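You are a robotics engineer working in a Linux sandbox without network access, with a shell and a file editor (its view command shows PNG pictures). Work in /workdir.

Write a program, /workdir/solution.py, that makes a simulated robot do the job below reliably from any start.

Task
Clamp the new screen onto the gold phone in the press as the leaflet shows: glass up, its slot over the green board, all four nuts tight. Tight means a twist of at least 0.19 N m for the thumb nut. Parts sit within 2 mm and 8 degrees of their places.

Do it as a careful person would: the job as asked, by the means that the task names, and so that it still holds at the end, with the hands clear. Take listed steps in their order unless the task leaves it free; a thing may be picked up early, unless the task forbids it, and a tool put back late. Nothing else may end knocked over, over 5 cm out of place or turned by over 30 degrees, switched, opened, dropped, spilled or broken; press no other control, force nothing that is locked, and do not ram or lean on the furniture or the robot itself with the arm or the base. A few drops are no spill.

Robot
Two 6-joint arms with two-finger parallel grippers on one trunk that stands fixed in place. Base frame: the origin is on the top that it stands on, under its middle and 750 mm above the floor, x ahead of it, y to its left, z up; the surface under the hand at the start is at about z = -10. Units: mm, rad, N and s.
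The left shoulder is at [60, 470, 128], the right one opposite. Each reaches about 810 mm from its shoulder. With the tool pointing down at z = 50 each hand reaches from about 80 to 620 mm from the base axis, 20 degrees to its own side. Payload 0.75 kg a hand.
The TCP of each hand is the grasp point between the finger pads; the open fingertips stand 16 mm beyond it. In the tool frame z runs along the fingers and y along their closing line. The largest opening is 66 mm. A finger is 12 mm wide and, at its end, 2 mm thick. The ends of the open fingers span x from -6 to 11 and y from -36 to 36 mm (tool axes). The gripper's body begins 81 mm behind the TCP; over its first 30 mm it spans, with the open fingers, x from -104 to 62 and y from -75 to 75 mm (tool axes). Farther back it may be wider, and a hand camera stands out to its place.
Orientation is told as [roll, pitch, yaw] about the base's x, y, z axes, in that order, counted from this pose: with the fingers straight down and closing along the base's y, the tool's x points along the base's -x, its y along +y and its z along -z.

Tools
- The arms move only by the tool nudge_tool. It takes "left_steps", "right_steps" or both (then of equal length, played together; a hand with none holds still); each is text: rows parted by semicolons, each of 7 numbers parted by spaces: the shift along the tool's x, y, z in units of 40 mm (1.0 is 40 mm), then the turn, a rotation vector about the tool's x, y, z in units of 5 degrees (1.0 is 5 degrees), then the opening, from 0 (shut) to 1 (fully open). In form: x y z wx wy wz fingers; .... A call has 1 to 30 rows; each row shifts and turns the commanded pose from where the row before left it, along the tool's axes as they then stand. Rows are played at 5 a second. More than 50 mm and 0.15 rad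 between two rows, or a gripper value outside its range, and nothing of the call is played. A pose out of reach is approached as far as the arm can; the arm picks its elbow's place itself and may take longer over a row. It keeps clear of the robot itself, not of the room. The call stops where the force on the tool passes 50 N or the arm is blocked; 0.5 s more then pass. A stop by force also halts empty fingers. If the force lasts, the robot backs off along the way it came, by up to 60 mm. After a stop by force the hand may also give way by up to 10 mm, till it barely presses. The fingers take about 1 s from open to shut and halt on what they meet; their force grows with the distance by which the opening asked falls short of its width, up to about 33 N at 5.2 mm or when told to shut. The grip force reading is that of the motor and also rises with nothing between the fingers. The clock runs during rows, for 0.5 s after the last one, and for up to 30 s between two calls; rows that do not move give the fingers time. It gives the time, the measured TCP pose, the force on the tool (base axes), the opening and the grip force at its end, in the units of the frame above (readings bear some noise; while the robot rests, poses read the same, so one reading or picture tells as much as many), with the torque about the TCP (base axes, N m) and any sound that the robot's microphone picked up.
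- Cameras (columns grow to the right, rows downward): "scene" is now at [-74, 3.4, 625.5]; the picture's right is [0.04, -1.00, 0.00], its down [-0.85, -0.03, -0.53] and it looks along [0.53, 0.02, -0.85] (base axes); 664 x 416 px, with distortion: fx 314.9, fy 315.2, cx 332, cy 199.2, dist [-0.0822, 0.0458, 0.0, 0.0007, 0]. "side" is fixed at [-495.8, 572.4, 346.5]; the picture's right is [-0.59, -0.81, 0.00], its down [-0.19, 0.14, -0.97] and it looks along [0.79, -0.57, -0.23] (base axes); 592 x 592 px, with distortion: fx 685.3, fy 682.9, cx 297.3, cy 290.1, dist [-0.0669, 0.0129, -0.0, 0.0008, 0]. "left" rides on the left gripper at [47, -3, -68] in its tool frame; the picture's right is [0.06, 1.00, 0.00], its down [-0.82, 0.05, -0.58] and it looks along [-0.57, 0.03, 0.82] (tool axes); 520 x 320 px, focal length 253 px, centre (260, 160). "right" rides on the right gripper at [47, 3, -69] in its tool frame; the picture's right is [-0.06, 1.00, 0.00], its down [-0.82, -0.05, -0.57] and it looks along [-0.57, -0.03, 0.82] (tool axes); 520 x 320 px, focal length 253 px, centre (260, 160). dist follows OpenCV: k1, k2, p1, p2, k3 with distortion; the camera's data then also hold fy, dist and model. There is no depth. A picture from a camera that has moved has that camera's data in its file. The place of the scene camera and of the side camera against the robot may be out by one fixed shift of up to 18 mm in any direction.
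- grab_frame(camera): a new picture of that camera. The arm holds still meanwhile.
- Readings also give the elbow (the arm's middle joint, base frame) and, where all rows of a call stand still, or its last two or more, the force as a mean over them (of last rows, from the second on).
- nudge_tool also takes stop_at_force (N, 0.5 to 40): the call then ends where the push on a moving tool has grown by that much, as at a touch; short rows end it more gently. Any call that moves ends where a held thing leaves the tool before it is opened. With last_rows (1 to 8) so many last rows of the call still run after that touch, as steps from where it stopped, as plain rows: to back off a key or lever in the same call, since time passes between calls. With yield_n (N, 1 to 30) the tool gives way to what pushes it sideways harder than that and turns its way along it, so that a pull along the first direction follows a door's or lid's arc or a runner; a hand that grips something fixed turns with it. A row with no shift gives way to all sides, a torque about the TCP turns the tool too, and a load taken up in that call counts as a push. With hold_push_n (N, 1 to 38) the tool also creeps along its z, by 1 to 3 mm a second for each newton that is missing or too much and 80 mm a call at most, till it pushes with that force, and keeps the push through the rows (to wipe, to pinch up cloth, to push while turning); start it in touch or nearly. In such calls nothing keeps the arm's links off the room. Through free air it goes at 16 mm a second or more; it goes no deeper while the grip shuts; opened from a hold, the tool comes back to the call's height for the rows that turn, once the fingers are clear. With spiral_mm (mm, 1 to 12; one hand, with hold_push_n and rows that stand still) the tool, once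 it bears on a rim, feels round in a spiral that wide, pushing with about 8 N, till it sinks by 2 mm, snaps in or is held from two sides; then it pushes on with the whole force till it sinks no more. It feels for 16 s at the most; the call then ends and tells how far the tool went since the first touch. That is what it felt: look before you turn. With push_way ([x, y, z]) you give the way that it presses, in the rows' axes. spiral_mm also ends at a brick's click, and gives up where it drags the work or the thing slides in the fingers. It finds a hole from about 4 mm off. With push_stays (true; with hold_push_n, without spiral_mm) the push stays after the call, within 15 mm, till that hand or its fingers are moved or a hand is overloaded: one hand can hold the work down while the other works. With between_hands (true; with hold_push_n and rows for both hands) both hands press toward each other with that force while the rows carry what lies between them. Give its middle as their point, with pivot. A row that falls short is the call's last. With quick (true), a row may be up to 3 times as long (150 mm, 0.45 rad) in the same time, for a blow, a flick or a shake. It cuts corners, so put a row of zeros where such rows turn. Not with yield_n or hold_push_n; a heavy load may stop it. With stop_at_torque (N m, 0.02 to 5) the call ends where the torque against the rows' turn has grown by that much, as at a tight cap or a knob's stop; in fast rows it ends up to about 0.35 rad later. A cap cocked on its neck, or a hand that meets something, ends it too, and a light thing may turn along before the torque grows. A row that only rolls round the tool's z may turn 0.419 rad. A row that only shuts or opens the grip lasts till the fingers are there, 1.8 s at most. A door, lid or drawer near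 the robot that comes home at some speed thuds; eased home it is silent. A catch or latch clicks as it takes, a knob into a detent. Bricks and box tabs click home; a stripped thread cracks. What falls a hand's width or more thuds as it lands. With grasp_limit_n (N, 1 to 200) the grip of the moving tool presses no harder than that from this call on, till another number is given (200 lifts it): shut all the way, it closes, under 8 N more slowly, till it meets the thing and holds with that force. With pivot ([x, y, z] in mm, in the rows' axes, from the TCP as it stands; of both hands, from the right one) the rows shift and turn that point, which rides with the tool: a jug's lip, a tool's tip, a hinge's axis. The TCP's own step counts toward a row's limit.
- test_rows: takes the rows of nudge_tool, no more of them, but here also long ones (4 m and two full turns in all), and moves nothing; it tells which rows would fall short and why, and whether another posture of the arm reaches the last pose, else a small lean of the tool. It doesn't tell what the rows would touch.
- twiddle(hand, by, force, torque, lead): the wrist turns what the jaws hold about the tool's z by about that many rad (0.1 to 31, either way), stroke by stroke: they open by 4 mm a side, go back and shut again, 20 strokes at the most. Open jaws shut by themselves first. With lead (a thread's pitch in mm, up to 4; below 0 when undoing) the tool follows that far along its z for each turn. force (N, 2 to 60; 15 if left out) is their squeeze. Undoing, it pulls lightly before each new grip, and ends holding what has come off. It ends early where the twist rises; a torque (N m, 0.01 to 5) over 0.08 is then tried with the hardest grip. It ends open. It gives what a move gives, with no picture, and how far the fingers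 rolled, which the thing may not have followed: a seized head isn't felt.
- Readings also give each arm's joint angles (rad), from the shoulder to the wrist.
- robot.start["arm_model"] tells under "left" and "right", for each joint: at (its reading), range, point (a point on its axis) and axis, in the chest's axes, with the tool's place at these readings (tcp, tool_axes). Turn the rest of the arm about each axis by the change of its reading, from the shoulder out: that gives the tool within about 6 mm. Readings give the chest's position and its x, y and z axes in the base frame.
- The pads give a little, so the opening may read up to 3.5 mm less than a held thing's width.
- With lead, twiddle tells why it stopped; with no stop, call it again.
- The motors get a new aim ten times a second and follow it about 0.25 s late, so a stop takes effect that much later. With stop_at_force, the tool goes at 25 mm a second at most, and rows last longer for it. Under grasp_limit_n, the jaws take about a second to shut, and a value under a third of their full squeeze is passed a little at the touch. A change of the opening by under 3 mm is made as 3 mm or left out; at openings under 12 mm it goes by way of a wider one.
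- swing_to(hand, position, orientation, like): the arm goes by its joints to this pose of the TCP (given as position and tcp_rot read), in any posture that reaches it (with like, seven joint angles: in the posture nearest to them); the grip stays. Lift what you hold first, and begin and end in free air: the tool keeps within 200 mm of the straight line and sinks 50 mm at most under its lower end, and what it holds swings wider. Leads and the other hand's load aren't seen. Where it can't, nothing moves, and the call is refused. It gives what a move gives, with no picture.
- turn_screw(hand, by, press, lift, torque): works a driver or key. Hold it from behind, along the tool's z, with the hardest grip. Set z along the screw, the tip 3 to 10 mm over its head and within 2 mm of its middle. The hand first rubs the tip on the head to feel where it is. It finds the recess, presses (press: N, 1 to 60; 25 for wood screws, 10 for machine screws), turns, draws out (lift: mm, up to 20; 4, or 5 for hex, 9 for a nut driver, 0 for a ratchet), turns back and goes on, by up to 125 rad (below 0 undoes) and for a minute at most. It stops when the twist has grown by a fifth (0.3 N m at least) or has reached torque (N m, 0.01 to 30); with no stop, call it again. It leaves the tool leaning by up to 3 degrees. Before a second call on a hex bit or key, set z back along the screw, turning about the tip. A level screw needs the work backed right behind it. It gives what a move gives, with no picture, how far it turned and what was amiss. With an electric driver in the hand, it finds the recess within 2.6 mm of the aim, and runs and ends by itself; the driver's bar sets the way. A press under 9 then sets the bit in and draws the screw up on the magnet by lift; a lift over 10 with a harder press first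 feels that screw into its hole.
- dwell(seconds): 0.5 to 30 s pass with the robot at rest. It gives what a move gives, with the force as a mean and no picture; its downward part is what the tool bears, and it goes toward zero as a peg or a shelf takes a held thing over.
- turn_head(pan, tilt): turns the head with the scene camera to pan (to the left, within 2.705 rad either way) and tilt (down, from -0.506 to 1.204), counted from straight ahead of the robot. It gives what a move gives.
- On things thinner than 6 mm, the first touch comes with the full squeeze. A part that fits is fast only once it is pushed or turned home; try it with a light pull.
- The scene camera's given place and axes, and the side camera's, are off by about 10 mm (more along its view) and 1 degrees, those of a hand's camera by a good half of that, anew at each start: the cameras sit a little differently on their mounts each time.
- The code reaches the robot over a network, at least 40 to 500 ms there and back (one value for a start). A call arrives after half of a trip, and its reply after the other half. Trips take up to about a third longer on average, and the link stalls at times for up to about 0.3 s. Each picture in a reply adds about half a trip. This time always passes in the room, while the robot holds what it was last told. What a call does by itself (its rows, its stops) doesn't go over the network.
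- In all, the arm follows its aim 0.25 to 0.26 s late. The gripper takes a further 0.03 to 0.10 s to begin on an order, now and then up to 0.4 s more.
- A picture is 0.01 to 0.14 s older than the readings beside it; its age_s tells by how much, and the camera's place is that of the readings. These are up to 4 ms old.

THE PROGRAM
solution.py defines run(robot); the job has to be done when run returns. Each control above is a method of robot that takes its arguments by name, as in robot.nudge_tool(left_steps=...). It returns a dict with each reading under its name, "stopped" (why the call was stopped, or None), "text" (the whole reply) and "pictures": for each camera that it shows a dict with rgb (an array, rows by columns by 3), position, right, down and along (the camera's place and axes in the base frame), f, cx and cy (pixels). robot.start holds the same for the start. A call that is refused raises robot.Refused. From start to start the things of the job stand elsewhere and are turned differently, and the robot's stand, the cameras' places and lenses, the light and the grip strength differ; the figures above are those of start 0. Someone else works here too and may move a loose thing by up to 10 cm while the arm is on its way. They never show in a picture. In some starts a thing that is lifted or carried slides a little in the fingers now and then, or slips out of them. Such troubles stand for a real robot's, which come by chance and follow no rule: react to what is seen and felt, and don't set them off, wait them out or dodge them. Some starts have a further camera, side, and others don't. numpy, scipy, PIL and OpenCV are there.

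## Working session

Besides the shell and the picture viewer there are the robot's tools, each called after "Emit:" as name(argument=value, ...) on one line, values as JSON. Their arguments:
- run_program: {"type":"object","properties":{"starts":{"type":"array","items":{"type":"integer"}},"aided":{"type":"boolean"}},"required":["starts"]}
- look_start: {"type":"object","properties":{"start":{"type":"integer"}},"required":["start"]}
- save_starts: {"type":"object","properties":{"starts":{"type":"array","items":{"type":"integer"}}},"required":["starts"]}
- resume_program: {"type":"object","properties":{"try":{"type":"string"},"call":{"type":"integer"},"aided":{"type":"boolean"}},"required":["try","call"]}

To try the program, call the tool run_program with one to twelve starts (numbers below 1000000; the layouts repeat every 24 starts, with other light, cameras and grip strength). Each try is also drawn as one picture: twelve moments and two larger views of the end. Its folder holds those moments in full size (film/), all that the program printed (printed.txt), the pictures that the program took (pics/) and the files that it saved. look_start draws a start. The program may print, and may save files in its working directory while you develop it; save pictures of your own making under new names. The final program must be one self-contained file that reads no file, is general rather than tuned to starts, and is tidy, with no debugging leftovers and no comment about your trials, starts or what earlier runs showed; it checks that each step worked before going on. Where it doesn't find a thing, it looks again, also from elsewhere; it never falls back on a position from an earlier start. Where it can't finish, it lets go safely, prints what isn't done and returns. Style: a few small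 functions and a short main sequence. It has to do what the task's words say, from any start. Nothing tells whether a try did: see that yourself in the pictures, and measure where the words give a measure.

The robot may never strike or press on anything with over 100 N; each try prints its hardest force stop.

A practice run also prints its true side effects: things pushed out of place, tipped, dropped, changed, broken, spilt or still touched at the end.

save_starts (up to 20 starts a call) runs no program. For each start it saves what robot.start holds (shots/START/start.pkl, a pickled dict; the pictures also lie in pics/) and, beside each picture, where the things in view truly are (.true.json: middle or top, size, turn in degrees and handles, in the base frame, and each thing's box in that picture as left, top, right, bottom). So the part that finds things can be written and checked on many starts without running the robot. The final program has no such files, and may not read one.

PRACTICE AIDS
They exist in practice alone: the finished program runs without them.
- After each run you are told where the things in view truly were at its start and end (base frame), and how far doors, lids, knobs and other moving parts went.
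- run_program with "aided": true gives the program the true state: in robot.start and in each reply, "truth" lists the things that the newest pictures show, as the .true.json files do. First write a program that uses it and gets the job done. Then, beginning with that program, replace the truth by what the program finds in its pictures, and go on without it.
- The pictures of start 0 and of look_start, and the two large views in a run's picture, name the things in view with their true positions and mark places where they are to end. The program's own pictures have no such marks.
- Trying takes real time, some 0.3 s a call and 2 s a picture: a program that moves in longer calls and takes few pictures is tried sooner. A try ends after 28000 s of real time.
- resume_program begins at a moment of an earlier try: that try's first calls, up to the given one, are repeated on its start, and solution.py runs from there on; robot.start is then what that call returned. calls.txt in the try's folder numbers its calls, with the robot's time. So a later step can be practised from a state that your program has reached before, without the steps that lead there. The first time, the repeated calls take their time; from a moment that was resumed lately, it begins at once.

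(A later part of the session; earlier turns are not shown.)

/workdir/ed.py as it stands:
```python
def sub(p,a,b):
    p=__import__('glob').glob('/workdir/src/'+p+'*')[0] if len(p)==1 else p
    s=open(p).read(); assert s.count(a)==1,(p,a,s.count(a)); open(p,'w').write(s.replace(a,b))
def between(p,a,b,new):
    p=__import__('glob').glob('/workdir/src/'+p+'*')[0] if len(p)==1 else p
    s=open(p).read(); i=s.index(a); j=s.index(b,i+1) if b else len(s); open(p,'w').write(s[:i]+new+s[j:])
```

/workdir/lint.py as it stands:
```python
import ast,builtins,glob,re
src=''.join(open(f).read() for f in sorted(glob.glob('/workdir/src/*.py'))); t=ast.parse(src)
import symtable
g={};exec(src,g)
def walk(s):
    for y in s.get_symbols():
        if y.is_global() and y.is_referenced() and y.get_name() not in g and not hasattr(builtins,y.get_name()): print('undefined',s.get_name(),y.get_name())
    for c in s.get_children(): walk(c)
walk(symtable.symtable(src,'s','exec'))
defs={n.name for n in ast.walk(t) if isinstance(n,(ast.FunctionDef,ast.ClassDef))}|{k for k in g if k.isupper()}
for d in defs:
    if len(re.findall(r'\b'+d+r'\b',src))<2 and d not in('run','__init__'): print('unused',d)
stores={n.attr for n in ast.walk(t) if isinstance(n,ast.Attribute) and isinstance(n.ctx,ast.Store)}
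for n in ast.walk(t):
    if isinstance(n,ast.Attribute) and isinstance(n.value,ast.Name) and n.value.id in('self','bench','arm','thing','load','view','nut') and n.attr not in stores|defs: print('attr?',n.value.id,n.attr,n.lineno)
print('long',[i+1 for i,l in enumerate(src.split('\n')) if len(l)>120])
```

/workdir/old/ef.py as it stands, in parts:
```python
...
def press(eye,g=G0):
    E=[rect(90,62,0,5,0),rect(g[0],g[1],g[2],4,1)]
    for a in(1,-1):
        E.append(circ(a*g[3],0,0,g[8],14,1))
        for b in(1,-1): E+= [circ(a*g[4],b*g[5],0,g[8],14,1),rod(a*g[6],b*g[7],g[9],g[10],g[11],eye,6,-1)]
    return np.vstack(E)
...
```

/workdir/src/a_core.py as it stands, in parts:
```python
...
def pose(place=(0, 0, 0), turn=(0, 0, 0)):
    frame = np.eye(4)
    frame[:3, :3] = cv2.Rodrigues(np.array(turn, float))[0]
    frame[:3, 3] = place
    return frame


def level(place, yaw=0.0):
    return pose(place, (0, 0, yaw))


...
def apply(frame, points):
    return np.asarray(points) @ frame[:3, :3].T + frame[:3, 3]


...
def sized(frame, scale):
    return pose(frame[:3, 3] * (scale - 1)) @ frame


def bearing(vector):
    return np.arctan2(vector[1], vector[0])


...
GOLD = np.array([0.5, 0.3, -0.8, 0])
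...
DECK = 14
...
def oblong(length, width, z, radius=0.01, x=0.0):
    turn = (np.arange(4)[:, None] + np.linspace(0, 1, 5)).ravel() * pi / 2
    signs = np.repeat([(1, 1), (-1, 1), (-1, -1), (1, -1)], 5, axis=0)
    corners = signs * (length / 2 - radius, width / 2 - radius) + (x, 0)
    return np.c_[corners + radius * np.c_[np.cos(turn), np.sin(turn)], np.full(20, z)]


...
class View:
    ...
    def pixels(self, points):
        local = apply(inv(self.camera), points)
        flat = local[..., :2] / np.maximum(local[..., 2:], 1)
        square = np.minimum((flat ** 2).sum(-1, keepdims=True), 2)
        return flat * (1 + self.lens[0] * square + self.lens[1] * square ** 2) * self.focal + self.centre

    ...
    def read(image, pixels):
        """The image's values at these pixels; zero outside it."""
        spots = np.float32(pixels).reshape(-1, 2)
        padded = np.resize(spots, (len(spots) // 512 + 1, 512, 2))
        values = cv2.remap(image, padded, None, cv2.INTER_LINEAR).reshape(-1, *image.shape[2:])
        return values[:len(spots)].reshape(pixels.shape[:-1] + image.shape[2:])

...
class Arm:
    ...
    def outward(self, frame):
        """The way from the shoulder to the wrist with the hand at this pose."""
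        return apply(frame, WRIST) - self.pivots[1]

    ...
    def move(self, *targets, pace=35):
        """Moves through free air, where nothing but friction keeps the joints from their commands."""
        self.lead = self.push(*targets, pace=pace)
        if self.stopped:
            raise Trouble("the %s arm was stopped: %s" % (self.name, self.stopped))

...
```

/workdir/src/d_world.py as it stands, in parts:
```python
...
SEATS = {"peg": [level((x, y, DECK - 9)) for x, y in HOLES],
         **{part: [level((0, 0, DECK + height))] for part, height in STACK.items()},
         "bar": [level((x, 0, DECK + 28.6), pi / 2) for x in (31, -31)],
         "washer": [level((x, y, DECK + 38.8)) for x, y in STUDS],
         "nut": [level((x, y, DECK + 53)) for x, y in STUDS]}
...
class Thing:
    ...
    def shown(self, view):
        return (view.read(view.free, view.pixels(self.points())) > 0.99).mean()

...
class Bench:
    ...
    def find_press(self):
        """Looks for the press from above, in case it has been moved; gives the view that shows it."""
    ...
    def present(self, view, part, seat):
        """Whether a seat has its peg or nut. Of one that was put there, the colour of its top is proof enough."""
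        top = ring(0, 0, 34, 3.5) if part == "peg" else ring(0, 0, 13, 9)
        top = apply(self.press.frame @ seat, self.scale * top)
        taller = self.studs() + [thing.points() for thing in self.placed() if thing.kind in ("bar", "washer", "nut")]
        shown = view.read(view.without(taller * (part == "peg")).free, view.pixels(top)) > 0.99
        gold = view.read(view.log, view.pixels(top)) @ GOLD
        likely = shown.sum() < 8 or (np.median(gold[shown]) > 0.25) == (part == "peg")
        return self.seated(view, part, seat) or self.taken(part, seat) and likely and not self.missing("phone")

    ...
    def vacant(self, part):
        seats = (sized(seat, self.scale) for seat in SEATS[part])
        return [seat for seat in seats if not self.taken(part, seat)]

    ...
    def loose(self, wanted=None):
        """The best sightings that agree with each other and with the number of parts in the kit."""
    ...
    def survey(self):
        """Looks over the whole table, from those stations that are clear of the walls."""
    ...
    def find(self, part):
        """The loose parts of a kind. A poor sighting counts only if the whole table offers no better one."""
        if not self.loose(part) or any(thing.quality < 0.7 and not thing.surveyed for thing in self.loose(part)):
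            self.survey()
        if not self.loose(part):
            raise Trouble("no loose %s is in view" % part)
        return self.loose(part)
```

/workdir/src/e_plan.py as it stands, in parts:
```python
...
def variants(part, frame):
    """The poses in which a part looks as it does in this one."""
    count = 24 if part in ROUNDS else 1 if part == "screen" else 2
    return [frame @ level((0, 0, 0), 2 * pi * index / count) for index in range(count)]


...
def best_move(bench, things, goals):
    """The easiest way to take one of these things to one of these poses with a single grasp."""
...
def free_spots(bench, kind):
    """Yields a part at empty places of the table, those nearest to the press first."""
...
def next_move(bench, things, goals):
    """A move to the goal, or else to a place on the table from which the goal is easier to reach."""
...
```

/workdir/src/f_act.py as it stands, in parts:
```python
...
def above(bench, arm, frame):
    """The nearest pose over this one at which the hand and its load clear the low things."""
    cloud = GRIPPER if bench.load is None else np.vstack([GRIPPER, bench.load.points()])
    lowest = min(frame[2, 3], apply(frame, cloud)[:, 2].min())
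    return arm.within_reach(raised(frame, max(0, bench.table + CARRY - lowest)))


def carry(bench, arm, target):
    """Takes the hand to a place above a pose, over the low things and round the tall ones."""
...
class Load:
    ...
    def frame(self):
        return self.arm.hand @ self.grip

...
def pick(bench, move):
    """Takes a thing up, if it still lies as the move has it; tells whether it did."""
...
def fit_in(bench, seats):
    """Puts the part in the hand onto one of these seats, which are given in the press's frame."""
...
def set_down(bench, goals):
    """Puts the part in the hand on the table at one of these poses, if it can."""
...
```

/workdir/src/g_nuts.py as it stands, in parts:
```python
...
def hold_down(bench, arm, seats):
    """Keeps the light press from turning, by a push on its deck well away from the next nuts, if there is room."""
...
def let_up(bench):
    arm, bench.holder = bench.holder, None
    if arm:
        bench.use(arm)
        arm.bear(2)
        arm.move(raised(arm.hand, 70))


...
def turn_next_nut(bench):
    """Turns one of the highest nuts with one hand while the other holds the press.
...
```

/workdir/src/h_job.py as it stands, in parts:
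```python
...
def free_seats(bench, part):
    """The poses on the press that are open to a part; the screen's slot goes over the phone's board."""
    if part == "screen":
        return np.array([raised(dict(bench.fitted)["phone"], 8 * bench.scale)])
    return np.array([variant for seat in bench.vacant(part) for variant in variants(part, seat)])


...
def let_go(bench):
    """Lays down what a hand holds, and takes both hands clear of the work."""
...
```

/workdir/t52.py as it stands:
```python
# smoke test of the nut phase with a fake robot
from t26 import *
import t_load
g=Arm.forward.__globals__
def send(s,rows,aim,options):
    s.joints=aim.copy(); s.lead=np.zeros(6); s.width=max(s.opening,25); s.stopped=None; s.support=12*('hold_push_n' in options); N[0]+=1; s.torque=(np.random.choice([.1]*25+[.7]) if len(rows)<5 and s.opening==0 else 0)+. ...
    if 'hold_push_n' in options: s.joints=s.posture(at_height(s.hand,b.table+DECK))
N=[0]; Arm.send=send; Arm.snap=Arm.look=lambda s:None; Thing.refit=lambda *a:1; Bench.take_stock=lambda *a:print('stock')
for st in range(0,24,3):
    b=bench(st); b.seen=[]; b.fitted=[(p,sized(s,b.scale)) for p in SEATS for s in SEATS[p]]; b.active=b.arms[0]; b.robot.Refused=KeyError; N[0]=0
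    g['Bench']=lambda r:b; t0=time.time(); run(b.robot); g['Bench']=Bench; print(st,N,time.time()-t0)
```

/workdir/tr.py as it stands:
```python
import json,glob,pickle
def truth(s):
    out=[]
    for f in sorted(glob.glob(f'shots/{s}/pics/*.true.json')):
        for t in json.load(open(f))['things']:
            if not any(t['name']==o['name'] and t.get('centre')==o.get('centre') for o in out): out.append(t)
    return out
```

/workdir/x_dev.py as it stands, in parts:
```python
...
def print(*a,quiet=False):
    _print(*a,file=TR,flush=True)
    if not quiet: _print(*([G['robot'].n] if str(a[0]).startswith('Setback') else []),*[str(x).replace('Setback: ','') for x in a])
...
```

```bash
cd /workdir && cat > p18.py <<'E'
from ed import *
sub('d','''        gold = view.read(view.log, view.pixels(top)) @ GOLD
        likely = shown.sum() < 8 or (np.median(gold[shown]) > 0.25) == (part == "peg")
''','''        deck = apply(self.press.frame, self.scale * oblong(165, 105, DECK))
        gold, grey = (view.read(view.log, view.pixels(points)) @ GOLD for points in (top, deck))
        likely = shown.sum() < 8 or (np.median(gold[shown]) > np.median(grey) + 0.2) == (part == "peg")
''')
E
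python p18.py; cat > x_scat.py <<'E'

def tpegs(): return [t for t in G.get('truth',[]) if 'peg' in t['name']]
def near_peg(p):
    T=tpegs()
    return min(T,key=lambda t:norm(np.array(t['centre'])-p)) if T else None
_release=release
def release(b):
    l=b.load; p=apply(l.frame,(0,0,18)); t0=near_peg(p); F=l.frame; h=l.arm.hand
    _release(b)
    if l.part=='peg' and t0:
        t1=[t for t in tpegs() if t['name']==t0['name']]; t1=min(t1,key=lambda t:norm(np.array(t['centre'])-p)) if t1 else None
        print('  REL',b.robot.n,'on press' if F[2,3]>b.table+3 and F[2,2]>.7 else 'table','hand tilt %.2f'%np.arccos(h[2,2]),'mine %.0f'%np.degrees(np.arccos(min(F[2,2],1))),'true',t0['tilt'],np.array(t0['centre'])-p,'->',t1 and (t1['tilt'],round(norm(np.array(t1['centre'])-t0['centre']))),quiet=True)
def attempt(b,f):
    try: return f() or True
    except (Trouble,b.robot.Refused) as e:
        print('x',b.robot.n,e)
        with suppress(Trouble): let_go(b); b.find_press()
def put(b,part,seats=None):
    seats=free_seats(b,part) if seats is None else seats
    for _ in range(5):
        goals=b.press.frame@seats; m=next_move(b,b.find(part),goals)
        if not pick(b,m): continue
        if m.goals is goals: return fit_in(b,seats)
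        set_down(b,m.goals)
def toss(b,rng):
    ups=[t for t in b.loose('peg') if t.kind=='peg']
    if not ups: return
    m=best_move(b,ups,[t.frame for t in ups])
    if m.arm and pick(b,m):
        arm=m.arm; S=[s.frame for s in islice(free_spots(b,'peg'),40) if norm(arm.outward(s.frame))<480 and s.frame[0,3]>170]; F=S[rng.integers(len(S))]
        h=level(F[:3,3]+(0,0,40),bearing(arm.outward(F))+rng.uniform(-2,2))@pose(turn=(0,rng.choice([-.4,.4]),0))
        carry(b,arm,h); arm.move(h); b.load=None; arm.opening=66; arm.move(h@pose((0,rng.choice([-25,25]),0)),pace=12); arm.move(above(b,arm,arm.hand))
_clamp=clamp
def clamp(b):
    G['bench']=b; x,y=b.press.frame[:2,3]; rng=np.random.default_rng(int(x*100)); b.survey()
    if y<-180:
        for k in (0,3):
            for _ in range(3):
                if attempt(b,lambda:put(b,'nut',np.array(variants('nut',sized(SEATS['nut'][k],b.scale))))): break
        for _ in range(30):
            if len(b.tight)<2: attempt(b,lambda:turn_next_nut(b)); print('  press',b.press.frame[:2,3],'%.0f'%np.degrees(bearing(b.press.frame[:,0])),b.holder and b.holder.name,quiet=True)
        let_go(b); raise Halt
    for i in range(6): attempt(b,lambda:toss(b,rng))
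    b.fitted=[('peg',s) for s in b.vacant('peg')]
    for part in ('phone','screen')[:1+rng.integers(2)]:
        for _ in range(3):
            if attempt(b,lambda:put(b,part)): break
    CFG['stop']=len(b.fitted); b.fitted=b.fitted[6:]; b.seen=[t for t in b.seen if t.part!='peg']; print('ready',b.robot.n,'t %.0f'%(time.time()-T0),CFG['stop'])
    try: _clamp(b)
    except Halt:
        if time.time()-T0>CFG['limit']: raise
    print('pegs done',b.robot.n,'t %.0f'%(time.time()-T0))
    if x<235 or y<-100:
        for s in SEATS['nut']:
            s=sized(s,b.scale); A=sorted(b.arms,key=lambda a:norm(a.outward(b.press.frame@s))); n=b.robot.n; o=[]
            attempt(b,lambda:o.append(hold_down(b,A[1],[s]))); print('hold',o,A[1].support,b.robot.n-n); attempt(b,lambda:let_up(b))
    raise Halt
E
./dev "stop=99,limit=3000" x_scat.py; python lint.py | grep -v "top "; python t52.py | tail -2; ./dev "stop=99,limit=3000" x_scat.py; (time python t26.py 0 14 2 1) 2>&1 | cut -c1-600
```

```text
1960 solution.py
long []
The screen is clamped and all four nuts are tight.
21 [584] 10.91482138633728
1960 solution.py
0: peg l 0.3 [0. 0.] 5 | toppled peg l 0.6 [4. 0.] 6 RELAY| phone r 0 [0. 0.] 9 | 10s 75
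14: peg l 0.6 [0. 0.] 9 | toppled peg r 0.6 [4. 0.] 11 RELAY| phone r 0 [0. 0.] 9 | 12s 58
2: peg l 0.45 [0. 0.] 7 | phone r 0 [0. 0.] 10 | 11s 194
1: peg r -0.3 [0. 0.] 4 | washer r -0.45 [0. 0.] 4 | 8s 79

real	0m40.931s
user	0m40.993s
sys	0m0.032s
```

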